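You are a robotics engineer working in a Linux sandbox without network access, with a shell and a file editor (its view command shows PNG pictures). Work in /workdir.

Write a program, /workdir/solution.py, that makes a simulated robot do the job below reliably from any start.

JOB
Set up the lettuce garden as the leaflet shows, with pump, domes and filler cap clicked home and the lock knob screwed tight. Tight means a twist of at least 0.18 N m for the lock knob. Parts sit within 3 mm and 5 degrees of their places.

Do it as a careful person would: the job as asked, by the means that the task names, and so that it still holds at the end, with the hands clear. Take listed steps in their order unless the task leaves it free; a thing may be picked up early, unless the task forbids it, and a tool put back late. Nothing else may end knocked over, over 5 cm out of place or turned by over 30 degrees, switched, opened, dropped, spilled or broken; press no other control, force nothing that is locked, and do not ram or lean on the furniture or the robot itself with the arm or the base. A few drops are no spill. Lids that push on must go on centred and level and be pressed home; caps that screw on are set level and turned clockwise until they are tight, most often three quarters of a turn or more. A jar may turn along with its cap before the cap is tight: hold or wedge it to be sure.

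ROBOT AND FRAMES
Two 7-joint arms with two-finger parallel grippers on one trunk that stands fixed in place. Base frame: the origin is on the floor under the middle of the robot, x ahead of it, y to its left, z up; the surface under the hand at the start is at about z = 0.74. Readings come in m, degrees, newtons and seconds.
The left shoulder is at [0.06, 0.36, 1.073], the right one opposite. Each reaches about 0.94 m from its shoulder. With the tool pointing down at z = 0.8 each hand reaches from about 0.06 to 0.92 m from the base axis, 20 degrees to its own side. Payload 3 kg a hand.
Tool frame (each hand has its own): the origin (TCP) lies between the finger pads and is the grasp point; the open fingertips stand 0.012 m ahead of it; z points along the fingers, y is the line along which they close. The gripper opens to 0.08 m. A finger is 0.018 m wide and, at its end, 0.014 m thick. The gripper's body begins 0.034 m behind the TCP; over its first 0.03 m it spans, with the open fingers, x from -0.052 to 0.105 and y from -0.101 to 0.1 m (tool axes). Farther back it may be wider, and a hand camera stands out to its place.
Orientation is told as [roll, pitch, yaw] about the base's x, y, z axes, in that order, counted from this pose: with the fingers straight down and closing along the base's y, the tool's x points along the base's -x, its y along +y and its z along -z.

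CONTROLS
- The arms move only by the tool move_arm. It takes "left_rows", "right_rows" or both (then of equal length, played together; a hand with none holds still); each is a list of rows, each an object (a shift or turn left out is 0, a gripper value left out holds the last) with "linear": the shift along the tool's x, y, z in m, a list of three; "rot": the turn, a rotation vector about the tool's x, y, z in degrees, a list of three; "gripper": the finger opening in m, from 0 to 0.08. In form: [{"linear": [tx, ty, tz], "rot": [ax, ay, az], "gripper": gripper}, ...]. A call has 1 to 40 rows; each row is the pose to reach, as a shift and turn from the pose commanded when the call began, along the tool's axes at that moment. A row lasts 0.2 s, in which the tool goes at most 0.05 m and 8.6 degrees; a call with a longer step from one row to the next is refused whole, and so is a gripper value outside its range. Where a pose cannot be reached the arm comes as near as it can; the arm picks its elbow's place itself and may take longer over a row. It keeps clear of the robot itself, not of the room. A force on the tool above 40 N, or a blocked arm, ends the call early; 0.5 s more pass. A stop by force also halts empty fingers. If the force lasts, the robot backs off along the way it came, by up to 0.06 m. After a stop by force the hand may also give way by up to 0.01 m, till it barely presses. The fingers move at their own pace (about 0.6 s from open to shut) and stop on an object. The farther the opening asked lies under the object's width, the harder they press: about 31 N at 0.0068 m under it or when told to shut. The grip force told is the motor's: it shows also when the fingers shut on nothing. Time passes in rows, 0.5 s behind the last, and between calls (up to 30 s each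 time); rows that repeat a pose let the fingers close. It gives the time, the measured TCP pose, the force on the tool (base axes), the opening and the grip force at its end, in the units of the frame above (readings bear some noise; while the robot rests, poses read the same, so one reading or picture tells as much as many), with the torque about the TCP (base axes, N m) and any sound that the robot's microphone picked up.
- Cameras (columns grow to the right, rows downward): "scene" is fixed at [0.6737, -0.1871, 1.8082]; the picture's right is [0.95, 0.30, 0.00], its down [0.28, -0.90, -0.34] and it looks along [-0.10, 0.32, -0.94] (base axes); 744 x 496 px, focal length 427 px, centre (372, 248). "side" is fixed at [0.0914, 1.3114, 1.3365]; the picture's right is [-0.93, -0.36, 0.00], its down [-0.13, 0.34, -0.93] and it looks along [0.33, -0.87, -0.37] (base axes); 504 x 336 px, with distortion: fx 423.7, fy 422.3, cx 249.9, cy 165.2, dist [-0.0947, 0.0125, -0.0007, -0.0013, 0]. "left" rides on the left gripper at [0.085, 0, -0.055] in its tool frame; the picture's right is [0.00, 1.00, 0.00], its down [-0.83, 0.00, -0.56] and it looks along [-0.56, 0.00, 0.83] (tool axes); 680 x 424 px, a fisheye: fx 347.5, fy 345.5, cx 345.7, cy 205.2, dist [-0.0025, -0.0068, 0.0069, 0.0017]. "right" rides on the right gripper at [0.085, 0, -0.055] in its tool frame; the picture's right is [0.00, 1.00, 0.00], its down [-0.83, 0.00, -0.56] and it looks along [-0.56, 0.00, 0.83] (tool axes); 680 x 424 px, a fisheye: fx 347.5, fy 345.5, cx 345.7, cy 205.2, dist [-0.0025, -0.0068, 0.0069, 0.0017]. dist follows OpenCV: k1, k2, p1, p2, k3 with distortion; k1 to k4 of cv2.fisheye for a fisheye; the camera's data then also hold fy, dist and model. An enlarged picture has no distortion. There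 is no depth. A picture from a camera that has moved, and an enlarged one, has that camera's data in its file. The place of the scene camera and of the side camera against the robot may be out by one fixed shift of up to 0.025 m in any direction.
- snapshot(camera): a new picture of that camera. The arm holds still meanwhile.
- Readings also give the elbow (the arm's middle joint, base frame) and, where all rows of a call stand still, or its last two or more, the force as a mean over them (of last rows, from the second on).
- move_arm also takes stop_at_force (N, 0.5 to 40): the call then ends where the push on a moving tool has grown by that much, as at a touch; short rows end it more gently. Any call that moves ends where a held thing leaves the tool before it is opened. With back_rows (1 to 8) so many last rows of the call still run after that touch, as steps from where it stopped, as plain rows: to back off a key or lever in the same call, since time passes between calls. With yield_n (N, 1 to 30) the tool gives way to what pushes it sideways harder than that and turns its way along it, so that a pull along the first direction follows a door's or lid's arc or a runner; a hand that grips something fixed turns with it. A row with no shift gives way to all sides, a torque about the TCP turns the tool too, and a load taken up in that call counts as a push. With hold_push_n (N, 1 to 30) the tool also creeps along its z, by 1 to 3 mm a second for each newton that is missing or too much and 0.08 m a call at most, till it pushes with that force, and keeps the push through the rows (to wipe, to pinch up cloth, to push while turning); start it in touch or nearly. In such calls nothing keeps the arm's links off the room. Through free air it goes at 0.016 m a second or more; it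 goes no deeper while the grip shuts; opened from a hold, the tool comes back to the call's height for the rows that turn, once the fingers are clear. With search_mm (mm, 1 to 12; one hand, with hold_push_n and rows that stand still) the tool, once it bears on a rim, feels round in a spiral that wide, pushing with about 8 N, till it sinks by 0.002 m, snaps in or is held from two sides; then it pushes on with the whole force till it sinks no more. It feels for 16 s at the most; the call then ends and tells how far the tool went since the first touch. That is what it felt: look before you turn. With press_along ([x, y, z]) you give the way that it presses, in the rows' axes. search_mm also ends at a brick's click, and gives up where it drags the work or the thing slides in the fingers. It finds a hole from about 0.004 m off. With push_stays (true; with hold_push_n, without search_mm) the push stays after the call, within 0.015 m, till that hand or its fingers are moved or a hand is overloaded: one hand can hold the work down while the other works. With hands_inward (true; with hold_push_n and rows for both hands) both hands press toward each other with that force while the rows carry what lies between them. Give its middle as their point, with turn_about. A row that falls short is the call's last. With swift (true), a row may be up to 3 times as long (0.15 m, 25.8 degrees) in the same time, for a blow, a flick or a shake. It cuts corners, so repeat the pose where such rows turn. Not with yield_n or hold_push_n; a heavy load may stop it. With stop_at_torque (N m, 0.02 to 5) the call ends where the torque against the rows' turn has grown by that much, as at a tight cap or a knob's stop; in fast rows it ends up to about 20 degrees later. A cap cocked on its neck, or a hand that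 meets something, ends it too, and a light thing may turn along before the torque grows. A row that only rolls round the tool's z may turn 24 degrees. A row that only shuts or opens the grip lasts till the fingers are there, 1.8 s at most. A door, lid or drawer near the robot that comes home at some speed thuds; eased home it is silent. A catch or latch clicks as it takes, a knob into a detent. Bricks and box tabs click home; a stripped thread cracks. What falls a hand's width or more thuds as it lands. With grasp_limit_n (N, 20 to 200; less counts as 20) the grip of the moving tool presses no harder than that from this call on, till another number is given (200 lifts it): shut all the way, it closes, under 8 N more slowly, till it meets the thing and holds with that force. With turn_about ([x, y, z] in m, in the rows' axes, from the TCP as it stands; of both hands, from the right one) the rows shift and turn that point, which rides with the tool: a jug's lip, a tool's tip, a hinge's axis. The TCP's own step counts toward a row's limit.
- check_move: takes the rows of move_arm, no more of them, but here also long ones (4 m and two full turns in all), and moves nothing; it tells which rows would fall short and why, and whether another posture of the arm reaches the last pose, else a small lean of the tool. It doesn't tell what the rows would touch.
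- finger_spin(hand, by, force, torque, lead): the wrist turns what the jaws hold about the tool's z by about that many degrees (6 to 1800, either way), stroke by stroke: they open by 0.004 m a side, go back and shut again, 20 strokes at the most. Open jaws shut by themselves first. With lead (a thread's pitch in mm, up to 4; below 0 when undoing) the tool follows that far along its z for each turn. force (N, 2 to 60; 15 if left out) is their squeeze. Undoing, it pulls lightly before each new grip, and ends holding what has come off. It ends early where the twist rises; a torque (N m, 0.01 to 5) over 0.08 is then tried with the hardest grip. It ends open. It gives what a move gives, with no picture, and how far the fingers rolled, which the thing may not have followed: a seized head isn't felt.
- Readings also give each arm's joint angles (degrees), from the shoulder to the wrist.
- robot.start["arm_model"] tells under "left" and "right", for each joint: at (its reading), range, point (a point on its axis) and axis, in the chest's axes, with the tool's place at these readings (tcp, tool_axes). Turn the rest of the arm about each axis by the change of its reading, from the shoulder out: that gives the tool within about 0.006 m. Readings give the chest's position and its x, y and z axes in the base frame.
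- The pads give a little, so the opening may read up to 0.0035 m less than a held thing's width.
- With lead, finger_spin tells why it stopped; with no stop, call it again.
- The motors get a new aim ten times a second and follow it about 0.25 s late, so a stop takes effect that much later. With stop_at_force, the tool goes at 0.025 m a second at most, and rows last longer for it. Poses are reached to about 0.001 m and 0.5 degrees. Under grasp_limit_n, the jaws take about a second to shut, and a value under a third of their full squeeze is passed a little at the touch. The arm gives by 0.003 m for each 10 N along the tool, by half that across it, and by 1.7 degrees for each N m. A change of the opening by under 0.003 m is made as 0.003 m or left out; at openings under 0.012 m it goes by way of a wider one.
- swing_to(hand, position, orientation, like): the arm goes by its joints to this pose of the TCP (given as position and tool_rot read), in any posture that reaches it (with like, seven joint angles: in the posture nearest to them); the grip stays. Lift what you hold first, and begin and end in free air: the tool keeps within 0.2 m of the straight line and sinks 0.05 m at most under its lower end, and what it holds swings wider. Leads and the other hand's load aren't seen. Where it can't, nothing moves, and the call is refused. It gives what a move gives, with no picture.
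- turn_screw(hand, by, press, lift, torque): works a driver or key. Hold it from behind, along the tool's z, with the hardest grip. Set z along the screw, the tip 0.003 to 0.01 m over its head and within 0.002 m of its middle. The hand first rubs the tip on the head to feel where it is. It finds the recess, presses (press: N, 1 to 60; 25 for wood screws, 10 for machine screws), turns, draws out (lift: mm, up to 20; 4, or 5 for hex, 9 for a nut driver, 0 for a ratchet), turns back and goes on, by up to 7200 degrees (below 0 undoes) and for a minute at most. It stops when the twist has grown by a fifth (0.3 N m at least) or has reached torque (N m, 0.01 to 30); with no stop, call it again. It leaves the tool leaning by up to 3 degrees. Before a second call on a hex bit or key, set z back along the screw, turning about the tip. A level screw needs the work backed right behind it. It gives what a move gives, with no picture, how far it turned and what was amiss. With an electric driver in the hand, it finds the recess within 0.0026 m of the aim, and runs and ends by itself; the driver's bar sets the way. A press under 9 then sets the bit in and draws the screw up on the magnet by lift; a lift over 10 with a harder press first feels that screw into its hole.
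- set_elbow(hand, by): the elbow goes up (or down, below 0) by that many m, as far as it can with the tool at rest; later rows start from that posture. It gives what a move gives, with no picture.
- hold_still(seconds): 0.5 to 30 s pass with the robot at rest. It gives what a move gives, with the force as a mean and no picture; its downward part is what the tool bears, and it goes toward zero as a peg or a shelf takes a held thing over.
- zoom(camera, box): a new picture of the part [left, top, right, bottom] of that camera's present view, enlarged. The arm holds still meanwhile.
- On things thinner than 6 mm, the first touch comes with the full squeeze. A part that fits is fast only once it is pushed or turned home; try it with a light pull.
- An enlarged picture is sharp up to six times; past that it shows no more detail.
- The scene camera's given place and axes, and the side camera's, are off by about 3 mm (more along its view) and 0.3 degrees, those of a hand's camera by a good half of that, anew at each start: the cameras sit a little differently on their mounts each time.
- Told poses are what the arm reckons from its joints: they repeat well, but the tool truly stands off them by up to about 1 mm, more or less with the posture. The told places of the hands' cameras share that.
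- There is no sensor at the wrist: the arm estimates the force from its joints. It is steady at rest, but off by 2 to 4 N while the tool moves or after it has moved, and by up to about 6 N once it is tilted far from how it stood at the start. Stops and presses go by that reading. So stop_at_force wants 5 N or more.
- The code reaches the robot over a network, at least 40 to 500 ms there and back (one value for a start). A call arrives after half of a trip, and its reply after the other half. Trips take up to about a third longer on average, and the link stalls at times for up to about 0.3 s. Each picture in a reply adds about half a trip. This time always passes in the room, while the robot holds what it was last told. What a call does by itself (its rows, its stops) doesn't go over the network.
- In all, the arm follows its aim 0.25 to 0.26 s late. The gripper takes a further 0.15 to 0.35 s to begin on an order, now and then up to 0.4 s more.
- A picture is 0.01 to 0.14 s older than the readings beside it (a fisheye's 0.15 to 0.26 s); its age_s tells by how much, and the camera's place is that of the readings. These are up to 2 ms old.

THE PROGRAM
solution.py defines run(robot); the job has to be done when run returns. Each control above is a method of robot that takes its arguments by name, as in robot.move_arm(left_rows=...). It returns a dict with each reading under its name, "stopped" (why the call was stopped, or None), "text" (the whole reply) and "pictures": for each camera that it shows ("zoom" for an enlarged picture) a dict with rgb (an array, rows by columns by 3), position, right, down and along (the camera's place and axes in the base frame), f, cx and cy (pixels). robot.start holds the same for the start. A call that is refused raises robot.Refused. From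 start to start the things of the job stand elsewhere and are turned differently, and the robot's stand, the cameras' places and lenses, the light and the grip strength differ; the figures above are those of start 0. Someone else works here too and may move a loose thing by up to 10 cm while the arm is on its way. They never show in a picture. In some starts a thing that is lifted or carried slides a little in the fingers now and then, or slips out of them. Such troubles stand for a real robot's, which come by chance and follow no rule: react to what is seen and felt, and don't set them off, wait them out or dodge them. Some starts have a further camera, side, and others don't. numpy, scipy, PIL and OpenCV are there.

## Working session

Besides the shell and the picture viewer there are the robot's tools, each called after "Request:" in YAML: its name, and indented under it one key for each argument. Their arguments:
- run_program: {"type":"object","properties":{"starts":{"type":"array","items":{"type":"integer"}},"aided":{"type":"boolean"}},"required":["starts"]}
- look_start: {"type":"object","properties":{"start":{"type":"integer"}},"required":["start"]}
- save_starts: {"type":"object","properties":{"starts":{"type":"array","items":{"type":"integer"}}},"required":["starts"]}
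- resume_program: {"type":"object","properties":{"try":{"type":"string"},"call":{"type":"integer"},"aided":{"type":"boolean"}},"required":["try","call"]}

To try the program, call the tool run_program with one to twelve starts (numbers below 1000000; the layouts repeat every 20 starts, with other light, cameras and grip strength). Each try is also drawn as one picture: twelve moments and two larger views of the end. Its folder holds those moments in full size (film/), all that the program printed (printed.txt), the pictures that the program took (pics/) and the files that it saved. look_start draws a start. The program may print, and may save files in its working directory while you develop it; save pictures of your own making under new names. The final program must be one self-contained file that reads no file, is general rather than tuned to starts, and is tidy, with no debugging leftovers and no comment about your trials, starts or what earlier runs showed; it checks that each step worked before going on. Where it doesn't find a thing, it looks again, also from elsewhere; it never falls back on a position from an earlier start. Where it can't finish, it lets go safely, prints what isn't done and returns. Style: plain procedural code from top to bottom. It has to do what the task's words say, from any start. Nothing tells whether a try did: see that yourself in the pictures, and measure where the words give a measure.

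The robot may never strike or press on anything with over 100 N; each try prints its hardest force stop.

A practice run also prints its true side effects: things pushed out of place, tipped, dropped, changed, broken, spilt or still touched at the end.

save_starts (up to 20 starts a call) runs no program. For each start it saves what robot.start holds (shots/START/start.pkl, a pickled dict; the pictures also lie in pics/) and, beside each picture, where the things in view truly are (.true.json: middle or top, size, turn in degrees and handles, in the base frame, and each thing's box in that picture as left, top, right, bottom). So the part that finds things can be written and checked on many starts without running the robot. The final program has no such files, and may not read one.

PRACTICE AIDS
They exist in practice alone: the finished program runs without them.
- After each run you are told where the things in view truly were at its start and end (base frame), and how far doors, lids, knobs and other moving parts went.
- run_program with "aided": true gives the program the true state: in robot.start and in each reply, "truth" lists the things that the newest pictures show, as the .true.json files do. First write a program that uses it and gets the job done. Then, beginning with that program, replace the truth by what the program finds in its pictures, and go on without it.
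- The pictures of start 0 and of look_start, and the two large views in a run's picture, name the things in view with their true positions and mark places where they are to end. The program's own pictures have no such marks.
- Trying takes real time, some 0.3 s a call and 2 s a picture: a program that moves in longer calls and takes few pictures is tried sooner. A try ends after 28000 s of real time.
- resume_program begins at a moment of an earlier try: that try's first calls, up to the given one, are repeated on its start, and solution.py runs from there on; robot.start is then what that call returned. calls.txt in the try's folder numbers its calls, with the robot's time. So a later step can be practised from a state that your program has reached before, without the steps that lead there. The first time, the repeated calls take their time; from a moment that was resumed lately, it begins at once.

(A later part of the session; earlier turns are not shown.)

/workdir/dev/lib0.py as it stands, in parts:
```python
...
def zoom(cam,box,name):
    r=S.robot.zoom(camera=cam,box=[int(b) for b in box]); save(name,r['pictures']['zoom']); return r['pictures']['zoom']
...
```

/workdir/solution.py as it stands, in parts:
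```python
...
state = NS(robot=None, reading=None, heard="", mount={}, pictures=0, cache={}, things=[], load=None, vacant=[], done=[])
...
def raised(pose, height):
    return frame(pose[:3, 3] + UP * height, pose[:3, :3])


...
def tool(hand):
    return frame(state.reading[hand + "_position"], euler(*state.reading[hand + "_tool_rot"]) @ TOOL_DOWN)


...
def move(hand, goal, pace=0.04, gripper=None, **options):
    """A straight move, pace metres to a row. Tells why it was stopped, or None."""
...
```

```bash
cd /workdir && cat src/a_geom.py src/b_parts.py; cat solution.py | tail -40; cat dev/final.sh dev/mk.sh dev/m_run.py dev/hook.py
```

```text
"""Sets up the lettuce garden, step by step as the leaflet shows.

Every part is found by fitting a wire model of it to the pictures of the hand cameras. It is then
gripped, measured again in the fingers, brought over its place, felt into it and checked.
Poses are 4 x 4 matrices in metres; the parts' own shapes are in millimetres.
"""
from itertools import chain, islice
from types import SimpleNamespace as NS

import cv2
import numpy as np
from numpy.linalg import inv, norm
from scipy.ndimage import maximum_filter, median_filter
from scipy.spatial.transform import Rotation

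MM = 0.001
UP = np.array([0.0, 0.0, 1.0])
TABLE = 0.740
TRAY = TABLE + 4 * MM
TOOL_DOWN = np.diag([-1.0, 1.0, -1.0])
HANDS = ("left", "right")

state = NS(robot=None, reading=None, heard="", mount={}, pictures=0, cache={}, things=[], load=None, vacant=[], done=[])


class Trouble(Exception):
    """A step went wrong in a way that calls for a fresh look."""


class Impasse(Exception):
    """The job cannot go on."""


# ---------------------------------------------------------------- poses

def frame(position=(0, 0, 0), turn=np.eye(3)):
    pose = np.eye(4)
    pose[:3, :3], pose[:3, 3] = turn, position
    return pose


def spin(vector):
    return Rotation.from_rotvec(vector, degrees=True).as_matrix()


def euler(roll, pitch, yaw):
    return Rotation.from_euler("xyz", [roll, pitch, yaw], degrees=True).as_matrix()


def upright(position, yaw=0.0):
    return frame(position, spin([0, 0, yaw]))


def offset(x=0.0, y=0.0, z=0.0, yaw=0.0):
    return upright(np.array([x, y, z]) * MM, yaw)


def raised(pose, height):
    return frame(pose[:3, 3] + UP * height, pose[:3, :3])


def around(pose, step):
    """The pose and its eight neighbours, step mm away."""
    return [pose @ offset(x, y) for x in (-step, 0, step) for y in (-step, 0, step)]


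def nudged(pose, change):
    """The pose shifted by change[:3] mm and turned about its origin by change[3:] degrees."""
    return frame(pose[:3, 3] + np.asarray(change[:3]) * MM, spin(change[3:]) @ pose[:3, :3])


def carry(pose, points):
    return np.asarray(points) @ pose[:3, :3].T + pose[:3, 3]


def unit(vectors):
    return vectors / np.maximum(norm(vectors, axis=-1, keepdims=True), 1e-12)


def heading(vector):
    return np.degrees(np.arctan2(vector[1], vector[0]))


def wrapped(angle):
    return (angle + 180) % 360 - 180


def angle_between(a, b):
    return np.degrees(np.arccos(np.clip(unit(a) @ unit(b), -1, 1)))


def apart(a, b):
    """The level distance between two poses."""
    return norm(a[:2, 3] - b[:2, 3])


# ---------------------------------------------------------------- shapes

def box(low, high, fillet=0.0, trim=1.0, cut=False, drawn=True):
    return NS(form="box", low=np.array(low, float), high=np.array(high, float), fillet=fillet, trim=trim,
              cut=cut, drawn=drawn)


def block(half_x, half_y, bottom, top, x=0.0, y=0.0, **options):
    return box([x - half_x, y - half_y, bottom], [x + half_x, y + half_y, top], **options)


def lathe(profile, rings, x=0.0, y=0.0, cut=False, ripple=0.0):
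    """A round body from (radius, height) pairs; rings are the pairs that show as an edge, ripple is its fluting."""
    return NS(form="lathe", profile=np.array(profile, float), rings=rings, at=np.array([x, y, 0.0]), cut=cut,
              drawn=True, ripple=ripple)


def bore(radius, bottom, top, x=0.0, y=0.0, rings=(1, 2)):
    return lathe([(radius, bottom - 2), (radius, bottom), (radius, top), (radius, top + 2)], rings, x, y, cut=True)


def line(start, end, printed=False):
    return NS(form="line", start=np.array(start, float), end=np.array(end, float), printed=printed)


def rectangle(half_x, half_y, z, x=0.0, y=0.0, trim=1.0):
    return ([line([x - half_x + trim, y + s * half_y, z], [x + half_x - trim, y + s * half_y, z]) for s in (-1, 1)]
            + [line([x + s * half_x, y - half_y + trim, z], [x + s * half_x, y + half_y - trim, z]) for s in (-1, 1)])


RIM = 2.9
BASKET_HOLES = [(-62, -27), (-62, 27), (62, -27), (62, 27)]
CAP_HOLE, GAUGE_HOLE, SOCKET = (0, -36), (0, 36), (0, 74.1)
SLATS = [first + side * 8.125 * k for first, side in ((30.3, 1), (-33.3, -1)) for k in range(7)]
DOME_TOP = [(18.15 * np.cos(a), 23.8 + 11.9 * np.sin(a)) for a in np.radians(np.arange(0, 90, 14.8))]

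SHAPES = {
    "base": [block(105, 60, 0, 84.7, drawn=False), block(102, 57, 4, 95, cut=True, drawn=False),
             *rectangle(105, 60, 84.7, trim=7), *rectangle(105 - RIM, 60 - RIM, 84.7, trim=7),
             *rectangle(105, 60, 0, trim=7),
             line([-94, 52.1, 79], [94, 52.1, 79]), line([-94, -52.1, 79], [94, -52.1, 79]),
             block(14.1, 14.1, 0, 85, *SOCKET), block(9.3, 9.3, 25, 95, *SOCKET, cut=True, drawn=False),
             *rectangle(11.3, 11.3, 85, *SOCKET),
             block(21.6, 16.6, 4.2, 13.7), block(18.6, 13.6, 4, 20, cut=True, drawn=False),
             *rectangle(18.6, 13.6, 4.4)],
    "deck": [block(101.5, 56.5, -6, 0, trim=6), *[bore(15.4, -6, 0, *hole) for hole in BASKET_HOLES],
             bore(6.12, -6, 0, *GAUGE_HOLE), bore(10.8, -6, 0, *CAP_HOLE), block(21.7, 6, -3, 20, fillet=2.5)],
    "pump": [block(18, 13, 0, 38, fillet=2.9), lathe([(4, 38), (4, 48)], [1])],
    "cap": [lathe([(8.6, 0), (10.3, 2), (10.3, 7), (14.5, 7.01), (14.5, 10), (8, 10.01), (8, 24)], [4, 6])],
    "gauge": [lathe([(5.8, 0), (5.8, 55), (9.5, 55.01), (9.5, 58.3), (7, 58.31), (7, 80.3), (5, 83.3)], [3])],
    "basket": [lathe([(11.9, 0), (15, 40), (19, 40.01), (19, 52), (15, 52.01), (15, 55)], [3, 5]),
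               bore(12.1, 20, 55, rings=[2])],
    "plug": [lathe([(7.3, 0), (8.6, 3), (11.4, 60)], [2])],
    "dome": [lathe([(18.15, 0), *DOME_TOP], [1])],
    "post": [block(9, 9, 2, 200), block(6, 6, 200, 217.9), block(5, 5, 210, 219.4),
             lathe([(2.8, 219.4), (2.8, 229.8), (1.8, 231)], [2])],
    "hood": [block(100, 45, 0, 11.5, 0, -74.2, fillet=4.5, trim=4), block(11, 37.5, 4, 26.8, 0, -71.3, fillet=4),
             block(16.2, 16.2, 0, 19), block(6.1, 6.1, -2, 25, cut=True, drawn=False), *rectangle(6.1, 6.1, 19),
             block(16, 9, 2, 10, 0, -25, drawn=False),
             *[line([x, -98, 11.5], [x, -50, 11.5], printed=True) for slat in SLATS for x in (slat - 1.8, slat + 1.8)],
             *[line([x - 1, y, 11.5], [x + 1, y, 11.5], printed=True) for x in SLATS for y in (-99.2, -49.2)]],
    "knob": [lathe([(7.3, 0), (7.3, 13.1), (14.7, 13.11), (14.7, 24.5), (13.2, 26)], [3, 4], ripple=0.75)],
}


def depth_in(shape, points):
    """How deep points lie inside a shape; below zero outside it."""
    x, y, z = np.moveaxis(points, -1, 0).astype(np.float32, order="C")
    depth = np.full_like(x, -1000)
    for piece in shape:
        if piece.form == "box":
            over = [np.maximum(low - along, along - high) + piece.fillet
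                    for along, low, high in zip((x, y, z), piece.low.tolist(), piece.high.tolist())]
            outside = np.sqrt(sum(np.maximum(each, 0) ** 2 for each in over))
            inside = piece.fillet - outside - np.minimum(np.maximum(np.maximum(over[0], over[1]), over[2]), 0)
        elif piece.form == "lathe":
            radii, heights = piece.profile.T
            inside = np.interp(z, heights, radii) - np.sqrt((x - piece.at[0]) ** 2 + (y - piece.at[1]) ** 2)
            inside = np.minimum(inside, np.minimum(z - heights[0], heights[-1] - z))
        else:
            continue
        depth = np.minimum(depth, -inside) if piece.cut else np.maximum(depth, inside)
    return depth


def stretch(start, end, step, trim=0.0):
    length = norm(end - start)
    count = max(1, int((length - 2 * trim) / step))
    shares = (trim + (length - 2 * trim) * (np.arange(count) + 0.5) / count) / length
    return start + shares[:, None] * (end - start), np.tile((end - start) / length, (count, 1))


def box_outline(piece, eye, step):
    corners = (piece.low + piece.fillet, piece.high - piece.fillet)
    for axis in range(3):
        across = [(axis + 1) % 3, (axis + 2) % 3]
        for sides in ((0, 0), (0, 1), (1, 0), (1, 1)):
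            start, end = corners[0].copy(), corners[1].copy()
            start[across] = end[across] = [corners[side][k] for side, k in zip(sides, across)]
            if norm(end - start) < 2 * piece.trim + 2:
                continue
            points, ways = stretch(start, end, step, piece.trim)
            if not piece.fillet:
                yield points, ways
                continue
            for sign in (1, -1):
                outward = sign * unit(np.cross(ways, eye - points))
                grazed = (outward[:, across] * (np.array(sides) - 0.5) >= 0).all(1)
                yield (points + outward * piece.fillet)[grazed], ways[grazed]


def lathe_outline(piece, eye, step):
    eye = eye - piece.at
    spans = np.diff(np.vstack([piece.profile[0] * [0, 1], piece.profile, piece.profile[-1] * [0, 1]]), axis=0)
    for index, (radius, z) in enumerate(piece.profile):
        angles = np.linspace(0, 2 * np.pi, max(12, int(6.28 * radius / step)), endpoint=False)
        cos, sin = np.cos(angles), np.sin(angles)
        below, above = ((eye[0] * cos + eye[1] * sin - radius) * rise > (eye[2] - z) * run
                        for run, rise in spans[index:index + 2])
        shown = ((below != above) & (not piece.cut)) | (index in piece.rings)
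        yield (piece.at + np.c_[radius * cos, radius * sin, z + 0 * cos])[shown], np.c_[-sin, cos, 0 * cos][shown]
    for start, end in zip(piece.profile[:-1], piece.profile[1:]):
        if piece.cut or end[1] - start[1] < 0.1:
            continue
        points, ways = stretch(start, end, step)
        cos = (points[:, 0] - (points[:, 1] - eye[2]) * ways[:, 0] / ways[:, 1]) / max(norm(eye[:2]), 1e-6)
        points, ways, cos = points[abs(cos) < 1], ways[abs(cos) < 1], cos[abs(cos) < 1]
        for sign in (1, -1):
            angles = np.arctan2(eye[1], eye[0]) + sign * np.arccos(cos)
            outward = np.c_[np.cos(angles), np.sin(angles)]
            yield piece.at + np.c_[points[:, :1] * outward, points[:, 1]], np.c_[ways[:, :1] * outward, ways[:, 1]]


def outline(shape, eye, step):
    """Points on the edges and silhouettes of a shape as seen from eye, with their directions."""
    runs = []
    for piece in shape:
        if piece.form == "line":
            runs.append(stretch(piece.start, piece.end, step))
        elif piece.drawn:
            runs += (box_outline if piece.form == "box" else lathe_outline)(piece, eye, step)
    return np.vstack([points for points, _ in runs]), np.vstack([ways for _, ways in runs])


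def fingers(width):
    half = width / MM / 2
    return [piece for side in (-1, 1) for piece in (block(9.5, 7, -7, 12, 0, side * (half + 7)),
                                                    block(11, 9, -34, -7, 0, side * (half + 17)))]


HAND_BODY = [block(24, 102, -150, -34), box([0, -20, -100], [106, 20, -36]), box([-52, -18, -100], [0, 18, -38]),
             block(46, 46, -280, -100)]
EYES = [np.array([x, y, 1]) * 1000.0 for x in (-1, 1) for y in (-1, 1)]
HULLS = {kind: np.unique(np.vstack([outline(shape, eye, 6)[0] for eye in EYES]).round(), axis=0) * MM
         for kind, shape in SHAPES.items()}
    for basket in baskets:
        install("dome", basket, offset(z=52))
    post = install("post", base, offset(*SOCKET, 25))
    hood = install("hood", post, offset(z=200))
    install("knob", hood, offset(z=19 + KNOB_TRAVEL))


def leave():
    """Puts back what is still held and takes both hands clear."""
    back_off()
    if state.load:
        put_down(state.load, state.load.origin)
    for hand in HANDS:
        park(hand)


def run(robot):
    state.robot, state.reading = robot, robot.start
    try:
        for hand in HANDS:
            park(hand)
        survey()
        assemble()
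        print("The lettuce garden is set up.")
    except (Trouble, Impasse) as trouble:
        undone = [kind for kind in HANDLING if state.done.count(kind) < COUNTS.get(kind, 1)]
        print(f"Stopped: {trouble}. Not done: {', '.join(undone)}.")
    try:
        leave()
    except Trouble as trouble:
        print(f"The hands could not be taken clear: {trouble}.")

def run(robot):
    state.robot, state.reading = robot, robot.start
    def show(tag): r = state.reading; print(tag, r["right_position"], r["right_wrist_force"], r["right_grip_width"], r["right_joint angles"], r["stopped"], state.heard)
    show("start")
    v = look("right", np.array([0.6432, 0.0694, 0.835]), 0.05); cv2.imwrite("a.png", v.rgb[..., ::-1])
    p = robot.zoom(camera="scene", box=[0, 0, 744, 496])["pictures"]["zoom"]
    for i in range(8):
        move("right", raised(tool("right"), 0.002), stop_at_force=8); show(i)
#!/bin/bash
cd /workdir; cat src/[a-z]_*.py | grep -vE '^\s*note\(' > ${1:-solution.py}; python -m py_compile ${1:-solution.py} && wc -l ${1:-solution.py}; awk 'length>120{print FILENAME": "FNR": "length}' ${1:-solution.py}
#!/bin/bash
cd /workdir; cat src/[a-z]_*.py dev/hook.py "$@" > solution.py; python -m py_compile solution.py && wc -l solution.py

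_run = run
def run(robot):
    _pk.dump({k: v for k, v in robot.start.items() if k != 'pictures'}, open('start.pkl', 'wb'))
    try:
        _run(_Robot(robot))
    except Exception:
        note(_tb.format_exc()); print(_tb.format_exc()[-400:])
    note('real', _tm.time() - _dev.t0, 'calls', _dev.calls)

import pickle as _pk, time as _tm, traceback as _tb
np.set_printoptions(precision=2, suppress=True, linewidth=200)
_look, _command = look, command
_dev = NS(n=0, calls=0, tag='', save=True, truth=[], log=open('log.txt', 'w', buffering=1), t0=_tm.time())
def _fmt(x):
    if isinstance(x, (float, np.floating)): return '%.3g' % x
    if isinstance(x, NS): return ' '.join(f'{k}={_fmt(v)}' for k, v in vars(x).items() if not isinstance(v, (np.ndarray, NS, list)))
    if isinstance(x, np.ndarray) and abs(x).max() < 1.3 and x.size == 3 and x[2] > .7 and x[0] > .3: return str(x.round(4).tolist())
    return str(x).replace('\n', ' / ')
def note(*a):
    _dev.log.write(f'#{_dev.calls} v{_dev.n} c{_tm.process_time():.0f} ' + ' '.join(map(_fmt, a)) + '\n')
def _true(t):
    n = t['name'].split()[-1]; c = np.array(t['centre']); T = upright([c[0], c[1], t['foot_top_z'][0]], t['yaw'])
    return n, T @ {'base': offset(0, -14.1), 'deck': offset(0, 0, 6), 'hood': offset(0, 51.2)}.get(n, np.eye(4))
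def err(kind, pose):
    c = [(p, t) for t in _dev.truth for n, p in [_true(t)] if n == kind]
    if not c: return 'err -'
    p, t = min(c, key=lambda x: norm((x[0] - pose)[:3, 3]))
    return 'err %s yaw %.0f tilt %s' % (((pose - p)[:3, 3] / MM).round(1), (heading(pose[:, 0]) - t['yaw'] + 45) % 90 - 45 if LOOKS[kind].period else 0, t['tilt']) if norm((pose - p)[:3, 3]) < .04 else 'err -'
def look(hand, point, radius):
    v = _look(hand, point, radius); _dev.n += 1; v.name = f'v{_dev.n:03d}_{[f.name for f in _tb.extract_stack(limit=3) if not f.name.startswith("look")][-1]}'
    if _dev.save:
        cv2.imwrite(v.name + '.jpg', v.rgb[..., ::-1], [cv2.IMWRITE_JPEG_QUALITY, 95, cv2.IMWRITE_JPEG_SAMPLING_FACTOR, cv2.IMWRITE_JPEG_SAMPLING_FACTOR_444])
        _pk.dump({**{k: x for k, x in vars(v).items() if k != 'rgb'}, 'hand': hand, 'things': state.things, 'load': state.load, 'mounts': state.mount, 'truth': _dev.truth, 'calls': _dev.calls}, open(v.name + '.pkl', 'wb'))
    return v
class _Robot:
    def __init__(s, r): s.r, s.start, s.Refused = r, r.start, r.Refused
    def __getattr__(s, name):
        def call(**kw):
            _dev.calls += 1
            r = getattr(s.r, name)(**kw)
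            if r.get('truth') and name == 'zoom': _dev.truth = r['truth']
            if name != 'zoom':
                h = kw.get('hand') or next((x for x in HANDS if x + '_rows' in kw), None)
                o = {k: (len(v) if k.endswith('rows') else v) for k, v in kw.items() if k != 'press_along'}
                rest = ' / '.join(l for l in r['text'].split('\n') if not l.startswith(('left_', 'right_', 'chest', 'time_s')) and 'joints allow' not in l)
                if h: _dev.log.write(f"   .{_dev.calls} t={r['time_s']} {name} {o} p={r[h+'_position']} r={r[h+'_tool_rot']} F={r[h+'_wrist_force']} M={r[h+'_moment']} w={r[h+'_grip_width']} g={r[h+'_grip_force']} E={r[h+'_elbow']} J={[round(a) for a in r[h+'_joint angles']]} STOP={r['stopped']} | {rest}\n")
            return r
        return call
```

```bash
cd /workdir && ls runs | tail -20; ls runs/064_start183; sed -n 190,215p runs/064_start183/calls.txt; tail -40 runs/064_start183/printed.txt
```

```text
063_start168
063_start169
063_start170
063_start171
063_start172
063_start173
063_start174
064_start175
064_start176
064_start177
064_start178
064_start179
064_start180
064_start181
064_start182
064_start183
064_start184
064_start185
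064_start186
065_start183
calls.txt
film
film.png
log.txt
pics
printed.txt
solution.py
start.pkl
v001_glance.jpg
v001_glance.pkl
v002_glance.jpg
v002_glance.pkl
v003_glance.jpg
v003_glance.pkl
v004_glance.jpg
v004_glance.pkl
v005_glance.jpg
v005_glance.pkl
v006_glance.jpg
v006_glance.pkl
v007_glance.jpg
v007_glance.pkl
v008_glance.jpg
v008_glance.pkl
v009_glance.jpg
v009_glance.pkl
v010_glance.jpg
v010_glance.pkl
v011_glance.jpg
v011_glance.pkl
v012_glance.jpg
v012_glance.pkl
v013_glance.jpg
v013_glance.pkl
v014_glance.jpg
v014_glance.pkl
v015_glance.jpg
v015_glance.pkl
v016_glance.jpg
v016_glance.pkl
v017_glance.jpg
v017_glance.pkl
v018_glance.jpg
v018_glance.pkl
v019_glance.jpg
v019_glance.pkl
v020_glance.jpg
v020_glance.pkl
v021_pick.jpg
v021_pick.pkl
v022_pick.jpg
v022_pick.pkl
v023_measure_hold.jpg
v023_measure_hold.pkl
v024_measure_host.jpg
v024_measure_host.pkl
v025_measure_host.jpg
v025_measure_host.pkl
v026_inspect.jpg
v026_inspect.pkl
v027_glance.jpg
v027_glance.pkl
v028_glance.jpg
v028_glance.pkl
v029_glance.jpg
v029_glance.pkl
v030_pick.jpg
v030_pick.pkl
v031_pick.jpg
v031_pick.pkl
v032_measure_hold.jpg
v032_measure_hold.pkl
v033_measure_host.jpg
v033_measure_host.pkl
v034_measure_hold.jpg
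v034_measure_hold.pkl
v035_inspect.jpg
v035_inspect.pkl
v036_inspect.jpg
v036_inspect.pkl
v037_glance.jpg
v037_glance.pkl
v038_glance.jpg
v038_glance.pkl
v039_glance.jpg
v039_glance.pkl
v040_glance.jpg
v040_glance.pkl
v041_glance.jpg
v041_glance.pkl
v042_pick.jpg
v042_pick.pkl
v043_pick.jpg
v043_pick.pkl
v044_measure_hold.jpg
v044_measure_hold.pkl
v045_measure_host.jpg
v045_measure_host.pkl
v046_measure_host.jpg
v046_measure_host.pkl
190 339.6 s move_arm
191 341.5 s move_arm
192 343.7 s swing_to
193 344.7 s move_arm
194 346.0 s hold_still
195 346.3 s zoom
196 347.9 s hold_still
197 348.2 s zoom
198 349.6 s hold_still
199 349.9 s zoom
200 351.6 s move_arm
201 353.6 s move_arm
202 355.9 s move_arm
203 358.3 s move_arm
204 360.5 s move_arm
205 361.7 s move_arm
206 362.7 s move_arm
207 364.1 s move_arm
208 367.8 s move_arm
At the cap: the right arm was stopped: stopped in row 2 (right hand): the force on the tool passed its limit at 40 N (the readings are from after the stop); the commanded pose is now the measured one.
^^^^
  File "solution.py", line 1504, in install
    take(kind, raised(host.pose @ seat, HANDLING[kind].short))
    ~~~~^^^^^^^^^^^^^^^^^^^^^^^^^^^^^^^^^^^^^^^^^^^^^^^^^^^^^^
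  File "solution.py", line 1453, in take
    pass_on(min(loose, key=lambda thing: apart(thing.pose, goal)), goal)
            ~~~^^^^^^^^^^^^^^^^^^^^^^^^^^^^^^^^^^^^^^^^^^^^^^^^^^
ValueError: min() iterable argument is empty
```

```bash
cd /workdir && cp dev/final_051.py solution.py; grep -nE '^\s+\.(19[0-9]|20[0-9]) |^#(19|20)[0-9]' runs/064_start183/log.txt | cut -c1-520
```

```text
136:   .190 t=339.6 move_arm {'right_rows': 4} p=[0.6069, -0.4351, 0.7822] r=[0.3, 0.2, 0.0] F=[-1.5, 1.4, -0.5] M=[0.01, -0.05, -0.14] w=0.0167 g=24.0 E=[0.2878, -0.392, 1.304] J=[-8, 30, 0, 125, 1, 25, -8] STOP=None | 
137:   .191 t=341.5 move_arm {'right_rows': 5} p=[0.6057, -0.4349, 0.8968] r=[0.3, 0.2, 0.0] F=[-0.3, 1.2, -1.5] M=[-0.13, 0.19, -0.16] w=0.0167 g=23.9 E=[0.221, -0.3821, 1.356] J=[-8, 15, 0, 127, 0, 38, -8] STOP=None | 
138:   .192 t=343.7 swing_to {'hand': 'right', 'position': [0.6416106951199897, 0.06853232547234812, 0.8969285049461895], 'like': [36.37348135766702, 41.701202977939, 0.0, 82.90825894428164, 0.0, 55.39053807777937, 2.3440016454636634], 'orientation': [0.0, 0.0, 34.02947971220334]} p=[0.6421, 0.0692, 0.8964] r=[0.1, -0.1, 34.1] F=[-1.1, 0.8, -2.2] M=[-0.05, 0.26, -0.12] w=0.0167 g=24.1 E=[0.2802, -0.1999, 1.254] J=[36, 42, 1, 83, 0, 55, 2] STOP=None | 
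139:   .193 t=344.7 move_arm {'right_rows': 1} p=[0.6414, 0.0674, 0.8777] r=[0.1, -0.2, 34.0] F=[-0.3, 1.2, -0.5] M=[-0.13, 0.24, 0.15] w=0.0167 g=24.9 E=[0.2829, -0.198, 1.2481] J=[36, 43, 1, 84, 0, 53, 2] STOP=None | 
140:#195 v44 c67 hold kept cap 0.893 0.892 [-0.12  0.32 -1.39] [ 0.5  0.8 -0. ] err -
141:#199 v46 c68 host deck 0.802 [-0.15  0.39  0.94] 0.135 err -
142:   .200 t=351.6 move_arm {'right_rows': 1} p=[0.6412, 0.0689, 0.8655] r=[0.1, -0.7, 34.0] F=[1.7, 1.2, -0.1] M=[0.11, 0.32, 0.04] w=0.0167 g=24.6 E=[0.285, -0.196, 1.2429] J=[36, 44, 1, 84, -1, 51, 3] STOP=None | 
143:   .201 t=353.6 move_arm {'right_rows': 6, 'stop_at_force': 8} p=[0.6421, 0.0686, 0.8531] r=[0.6, -0.6, 34.0] F=[0.6, 0.8, -0.1] M=[0.1, 0.4, -0.08] w=0.0167 g=24.2 E=[0.2889, -0.1947, 1.237] J=[35, 45, 1, 84, 0, 50, 2] STOP=None | 
144:   .202 t=355.9 move_arm {'right_rows': 8, 'stop_at_force': 6} p=[0.6421, 0.0688, 0.845] r=[0.6, -0.6, 34.0] F=[-0.4, 0.6, 0.9] M=[-0.16, 0.3, -0.11] w=0.0167 g=24.2 E=[0.291, -0.1939, 1.233] J=[35, 46, 1, 84, 0, 50, 2] STOP=None | 
145:#202 v46 c68 entry cap  [0.53 0.21 1.55]
146:   .203 t=358.3 move_arm {'right_rows': 8, 'hold_push_n': 22} p=[0.6433, 0.0694, 0.843] r=[0.4, -1.4, 34.0] F=[-4.1, -2.8, 21.8] M=[-0.02, 0.14, 0.12] w=0.0167 g=23.9 E=[0.291, -0.1928, 1.232] J=[36, 46, 1, 84, 0, 48, 2] STOP=None | heard: snap
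147:#203 v46 c68 press cap 22 [ 1.73  0.81 -0.45] heard: snap
148:   .204 t=360.5 move_arm {'right_rows': 1} p=[0.6432, 0.0694, 0.8429] r=[0.4, -1.4, 34.1] F=[0.3, 0.8, 0.1] M=[-0.1, 0.33, 0.02] w=0.0297 g=0.0 E=[0.2909, -0.1929, 1.2331] J=[36, 46, 1, 84, 0, 48, 2] STOP=None | 
149:#204 v46 c68 let go cap 13.7 4.49
150:   .205 t=361.7 move_arm {'right_rows': 4} p=[0.6424, 0.0687, 0.8376] r=[0.2, -1.3, 34.0] F=[-0.4, -0.1, 0.6] M=[-0.05, 0.41, -0.19] w=0.0295 g=0.2 E=[0.292, -0.1919, 1.2309] J=[36, 46, 1, 84, -1, 48, 3] STOP=stopped in row 2 (right hand): the force on the tool passed its limit at 40 N (the readings are from after the stop); the commanded pose is now the measured one | stops so far: 1, the hardest at 40 N / stopped in row 2 (right hand): the force on the tool passed its limit at 40 N (the readings are from afte
151:#205 v46 c68 TROUBLE cap the right arm was stopped: stopped in row 2 (right hand): the force on the tool passed its limit at 40 N (the readings are from after the stop); the commanded pose is now the measured one
152:   .206 t=362.7 move_arm {'left_rows': 1} p=[0.3799, 0.42, 1.1297] r=[-0.2, -0.2, -0.1] F=[-0.5, -0.6, -0.3] M=[0.01, 0.12, 0.07] w=0.0798 g=0.1 E=[-0.0933, 0.334, 1.3599] J=[-10, -43, -1, 149, 0, 74, -10] STOP=None | stops so far: 1, the hardest at 40 N
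153:   .207 t=364.1 move_arm {'right_rows': 1} p=[0.6413, 0.0712, 0.8386] r=[0.1, -1.4, 34.2] F=[-0.1, 4.2, 0.3] M=[-0.01, 0.36, -0.07] w=0.0428 g=0.1 E=[0.2909, -0.1919, 1.2311] J=[36, 46, 1, 84, -1, 48, 3] STOP=None | stops so far: 1, the hardest at 40 N
154:   .208 t=367.8 move_arm {'right_rows': 11, 'stop_at_force': 20} p=[0.6422, 0.0689, 0.9078] r=[0.2, -1.3, 34.0] F=[-0.3, 0.4, -1.4] M=[0.04, 0.19, -0.25] w=0.0437 g=0.0 E=[0.2771, -0.2041, 1.2609] J=[35, 40, 1, 84, -1, 54, 3] STOP=None | stops so far: 1, the hardest at 40 N
155:#208 v46 c68 Traceback (most recent call last): /   File "solution.py", line 1599, in run /     _run(_Robot(robot)) /     ~~~~^^^^^^^^^^^^^^^ /   File "solution.py", line 1545, in run /     assemble() /     ~~~~~~~~^^ /   File "solution.py", line 1518, in assemble /     install("cap", deck, offset(*CAP_HOLE, -7)) /     ~~~~~~~^^^^^^^^^^^^^^^^^^^^^^^^^^^^^^^^^^^^ /   File "solution.py", line 1504, in install /     take(kind, raised(host.pose @ seat, HANDLING[kind].short)) /     ~~~~^^^^^^^^^^^^^^^^^^^^^^^^^^^^^^
156:#208 v46 c68 real 541 calls 208
```

View /workdir/runs/064_start183/v046_measure_host.jpg

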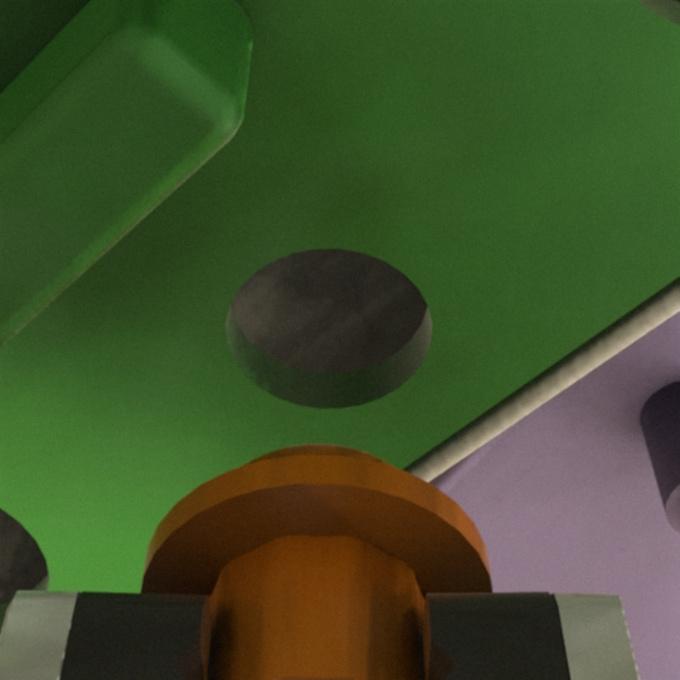

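```bash
cd /workdir && cat > /tmp/rt.py <<'EOF'

def run(robot):
    state.robot, state.reading = robot, robot.start
    def show(tag): r = state.reading; print(tag, r["time_s"], r["right_position"], r["right_wrist_force"], r["right_moment"], r["right_grip_width"], r["right_joint angles"], r["stopped"], state.heard)
    show("start")
    p = robot.zoom(camera="right", box=[200, 100, 500, 400])["pictures"]["zoom"]
    for i in range(10):
        move("right", raised(tool("right"), 0.002), stop_at_force=8); show(i)
    p = robot.zoom(camera="right", box=[200, 100, 500, 400])["pictures"]["zoom"]
EOF
cat src/[a-z]_*.py | grep -vE '^\s*note\(' > solution.py; cat /tmp/rt.py >> solution.py; python -m py_compile solution.py
```

```text
(no output)
```

Request:
resume_program:
  try: "064_start183"
  call: 204

```text
start 183: the program ran to its end; ended at 372 s after 12 calls; force stops 0; side effects: none; picture: runs/066_start183/film.png
truly, at the start (base frame, m): garden base middle [0.634, 0.02, 0.782], turned 169.0 degrees; grow deck middle [0.712, 0.315, 0.757], turned -90.0 degrees; water gauge middle [0.675, 0.175, 0.785], turned -90.0 degrees; grow basket middle [0.612, 0.387, 0.771], turned -90.0 degrees; seed plug middle [0.553, 0.387, 0.774], turned -90.0 degrees; grow basket middle [0.612, 0.319, 0.771], turned -90.0 degrees; seed plug middle [0.553, 0.319, 0.774], turned -90.0 degrees; grow basket middle [0.612, 0.251, 0.771], turned -90.0 degrees; seed plug middle [0.553, 0.251, 0.774], turned -90.0 degrees; grow basket middle [0.612, 0.183, 0.771], turned -90.0 degrees; seed plug middle [0.553, 0.183, 0.774], turned -90.0 degrees; lamp post middle [0.73, -0.447, 0.859], turned -95.0 degrees; lamp hood middle [0.697, -0.302, 0.757], turned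 -95.0 degrees; water pump middle [0.74, 0.175, 0.768], turned -90.0 degrees; grow dome middle [0.535, -0.117, 0.758], turned -31.0 degrees; grow dome middle [0.563, -0.277, 0.762], turned -95.0 degrees
truly, at the end (base frame, m): garden base middle [0.633, 0.02, 0.782], turned 169.0 degrees; grow deck middle [0.636, 0.034, 0.832], turned 169.0 degrees; water gauge middle [0.675, 0.175, 0.785], turned -90.0 degrees; grow basket middle [0.612, 0.387, 0.771], turned -90.0 degrees; seed plug middle [0.553, 0.387, 0.774], turned -90.0 degrees; grow basket middle [0.612, 0.319, 0.771], turned -90.0 degrees; seed plug middle [0.553, 0.319, 0.774], turned -90.0 degrees; grow basket middle [0.612, 0.251, 0.771], turned -90.0 degrees; seed plug middle [0.553, 0.251, 0.774], turned -90.0 degrees; grow basket middle [0.612, 0.183, 0.771], turned -90.0 degrees; seed plug middle [0.553, 0.183, 0.774], turned -90.0 degrees; lamp post middle [0.73, -0.447, 0.859], turned -95.0 degrees; lamp hood middle [0.697, -0.302, 0.757], turned -95.0 degrees; water pump middle [0.636, 0.034, 0.77], turned -11.0 degrees; grow dome middle [0.535, -0.117, 0.758], turned -31.0 degrees; grow dome middle [0.563, -0.277, 0.762], turned -95.0 degrees
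start 360.5 [0.6433, 0.0695, 0.8429] [0.3, 0.8, 0.1] [-0.1, 0.33, 0.02] 0.0297 [35.5, 46.1, 1.0, 84.1, -0.5, 48.4, 2.5] None 
0 362.3 [0.6427, 0.0695, 0.8376] [-0.4, -0.2, 0.7] [-0.05, 0.22, -0.02] 0.0297 [35.4, 46.7, 1.1, 83.8, -0.5, 48.4, 2.4] stopped in row 1 (right hand): the force on the tool changed by as much as was asked; the commanded pose now lies on the row's line, as far along as the tool got 
1 363.2 [0.6428, 0.0695, 0.8376] [-1.5, -0.8, 3.4] [-0.13, 0.21, -0.05] 0.0295 [35.4, 46.7, 1.1, 83.9, -0.5, 48.2, 2.5] None 
2 364.2 [0.6427, 0.0695, 0.8376] [0.5, 0.6, 4.6] [-0.16, 0.17, -0.02] 0.0295 [35.5, 46.6, 1.1, 84.1, -0.6, 48.0, 2.5] None 
3 365.3 [0.6427, 0.0695, 0.8376] [0.5, 0.5, 4.6] [-0.15, 0.18, -0.01] 0.0295 [35.5, 46.6, 1.1, 84.1, -0.6, 48.0, 2.5] None 
4 366.3 [0.6426, 0.0694, 0.8376] [0.8, 0.7, 3.1] [-0.1, 0.19, 0.01] 0.0295 [35.4, 46.6, 1.1, 84.1, -0.5, 48.0, 2.4] None 
5 367.2 [0.6422, 0.0689, 0.8375] [0.6, 0.6, 2.0] [-0.16, 0.29, -0.13] 0.0297 [35.4, 46.5, 1.1, 84.3, -0.5, 48.0, 2.4] None 
6 368.3 [0.6421, 0.0688, 0.8375] [-0.2, 0.0, 0.7] [-0.1, 0.29, -0.17] 0.0297 [35.4, 46.5, 1.2, 84.2, -0.5, 48.1, 2.4] None 
7 369.3 [0.6419, 0.0688, 0.8397] [-0.1, 0.3, -0.3] [0.03, 0.11, -0.11] 0.0297 [35.3, 46.2, 1.2, 84.3, -0.4, 48.2, 2.4] None 
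8 370.2 [0.6418, 0.0686, 0.8408] [0.0, 0.3, -0.5] [0.01, 0.15, -0.01] 0.0297 [35.3, 46.1, 1.2, 84.4, -0.4, 48.3, 2.4] None 
9 371.2 [0.642, 0.0688, 0.8433] [0.2, 0.2, -1.1] [-0.03, 0.04, -0.04] 0.0297 [35.3, 45.9, 1.2, 84.4, -0.4, 48.5, 2.4] None
```

```bash
cd /workdir && cp dev/final_051.py solution.py && cat > dev/t_dip.py <<'EOF'
import re, glob, collections, numpy as np
rows = collections.defaultdict(list)
for f in sorted(glob.glob('runs/0[4-6]*/log.txt')):
    L = open(f).read().split('\n')
    for i, l in enumerate(L):
        m = re.match(r'#\d+ v\d+ c\d+ let go (\w+)', l)
        if not m: continue
        P = lambda s: np.array(eval(re.search(r' p=(\[.*?\])', s).group(1)))
        prev = [x for x in L[:i] if x.startswith('   .')]
        nxt = [x for x in L[i:] if x.startswith('   .')]
        if not nxt: continue
        rows[m.group(1)].append(((P(nxt[0]) - P(prev[-1]))[2] * 1000, (P(prev[-1]) - P(prev[-2]))[2] * 1000, f))
for k, v in rows.items():
    a = np.array([x[0] for x in v]); b = np.array([x[1] for x in v])
    print(k, len(a), 'lift', np.percentile(a, [0, 2, 10, 50, 90, 100]).round(1), 'open', np.percentile(b, [0, 2, 50, 100]).round(1))
    print('   ', [(round(x[0], 1), x[2][5:17]) for x in sorted(v)[:6]])
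EOF
python dev/t_dip.py
```

```text
pump 50 lift [13.4 13.5 14.2 16.6 17.9 18.5] open [-0.4 -0.1  0.   0.2]
    [(np.float64(13.4), '048_start139'), (np.float64(13.5), '064_start179'), (np.float64(14.1), '052_start159'), (np.float64(14.1), '049_start147'), (np.float64(14.2), '050_start144'), (np.float64(14.2), '063_start163')]
deck 46 lift [22.5 23.1 23.5 24.5 26.  26.6] open [-0.5 -0.5 -0.1  0.1]
    [(np.float64(22.5), '052_start159'), (np.float64(23.2), '064_start182'), (np.float64(23.2), '064_start179'), (np.float64(23.4), '063_start174'), (np.float64(23.5), '048_start143'), (np.float64(23.5), '064_start183')]
cap 46 lift [-5.3 12.  15.4 16.7 18.7 19.8] open [-0.6 -0.4 -0.1  0.1]
    [(np.float64(-5.3), '064_start183'), (np.float64(13.9), '064_start181'), (np.float64(14.9), '052_start161'), (np.float64(15.2), '063_start172'), (np.float64(15.3), '064_start175'), (np.float64(15.4), '063_start169')]
gauge 45 lift [23.1 23.4 24.1 25.4 26.4 28.1] open [-2.  -1.9  0.   0.1]
    [(np.float64(23.1), '063_start174'), (np.float64(23.4), '063_start167'), (np.float64(23.5), '049_start144'), (np.float64(23.9), '048_start141'), (np.float64(24.1), '064_start176'), (np.float64(24.2), '047_start136')]
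basket 180 lift [22.9 23.5 24.1 25.4 27.7 29.1] open [-3.2 -2.6  0.   0.1]
    [(np.float64(22.9), '047_start132'), (np.float64(23.1), '052_start159'), (np.float64(23.2), '047_start136'), (np.float64(23.4), '048_start139'), (np.float64(23.5), '049_start144'), (np.float64(23.7), '063_start173')]
plug 180 lift [27.2 27.4 27.6 28.  28.5 29.2] open [-1.2 -0.4  0.   0.7]
    [(np.float64(27.2), '063_start174'), (np.float64(27.3), '063_start163'), (np.float64(27.3), '063_start169'), (np.float64(27.3), '064_start178'), (np.float64(27.4), '049_start147'), (np.float64(27.4), '047_start132')]
dome 180 lift [22.7 23.4 24.4 25.6 28.3 29. ] open [-3.2 -2.7  0.   0.4]
    [(np.float64(22.7), '052_start161'), (np.float64(22.7), '064_start181'), (np.float64(23.2), '063_start166'), (np.float64(23.3), '063_start172'), (np.float64(23.4), '048_start139'), (np.float64(23.6), '064_start179')]
post 45 lift [19.6 19.9 20.8 22.5 24.  24.9] open [-0.1 -0.1  0.   0.1]
    [(np.float64(19.6), '047_start132'), (np.float64(19.9), '064_start179'), (np.float64(20.1), '064_start181'), (np.float64(20.2), '052_start161'), (np.float64(20.8), '049_start145'), (np.float64(20.9), '063_start166')]
hood 45 lift [21.7 22.2 23.1 24.3 25.  26.4] open [-0.5 -0.5 -0.1  0.4]
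    [(np.float64(21.7), '047_start132'), (np.float64(22.3), '063_start166'), (np.float64(22.6), '063_start165'), (np.float64(22.7), '049_start150'), (np.float64(23.1), '063_start170'), (np.float64(23.2), '049_start144')]
```

```bash
cd /workdir && ls runs/066_start183 runs/066_start183/pics; cat runs/066_start183/calls.txt | tail -15
```

```text
runs/066_start183:
calls.txt
film
film.png
pics
printed.txt
solution.py

runs/066_start183/pics:
241_zoom.json
241_zoom.png
252_zoom.json
252_zoom.png
202 355.9 s move_arm
203 358.3 s move_arm
204 360.5 s move_arm
205 360.8 s zoom
206 362.3 s move_arm
207 363.2 s move_arm
208 364.2 s move_arm
209 365.3 s move_arm
210 366.3 s move_arm
211 367.2 s move_arm
212 368.3 s move_arm
213 369.3 s move_arm
214 370.2 s move_arm
215 371.2 s move_arm
216 371.5 s zoom
```

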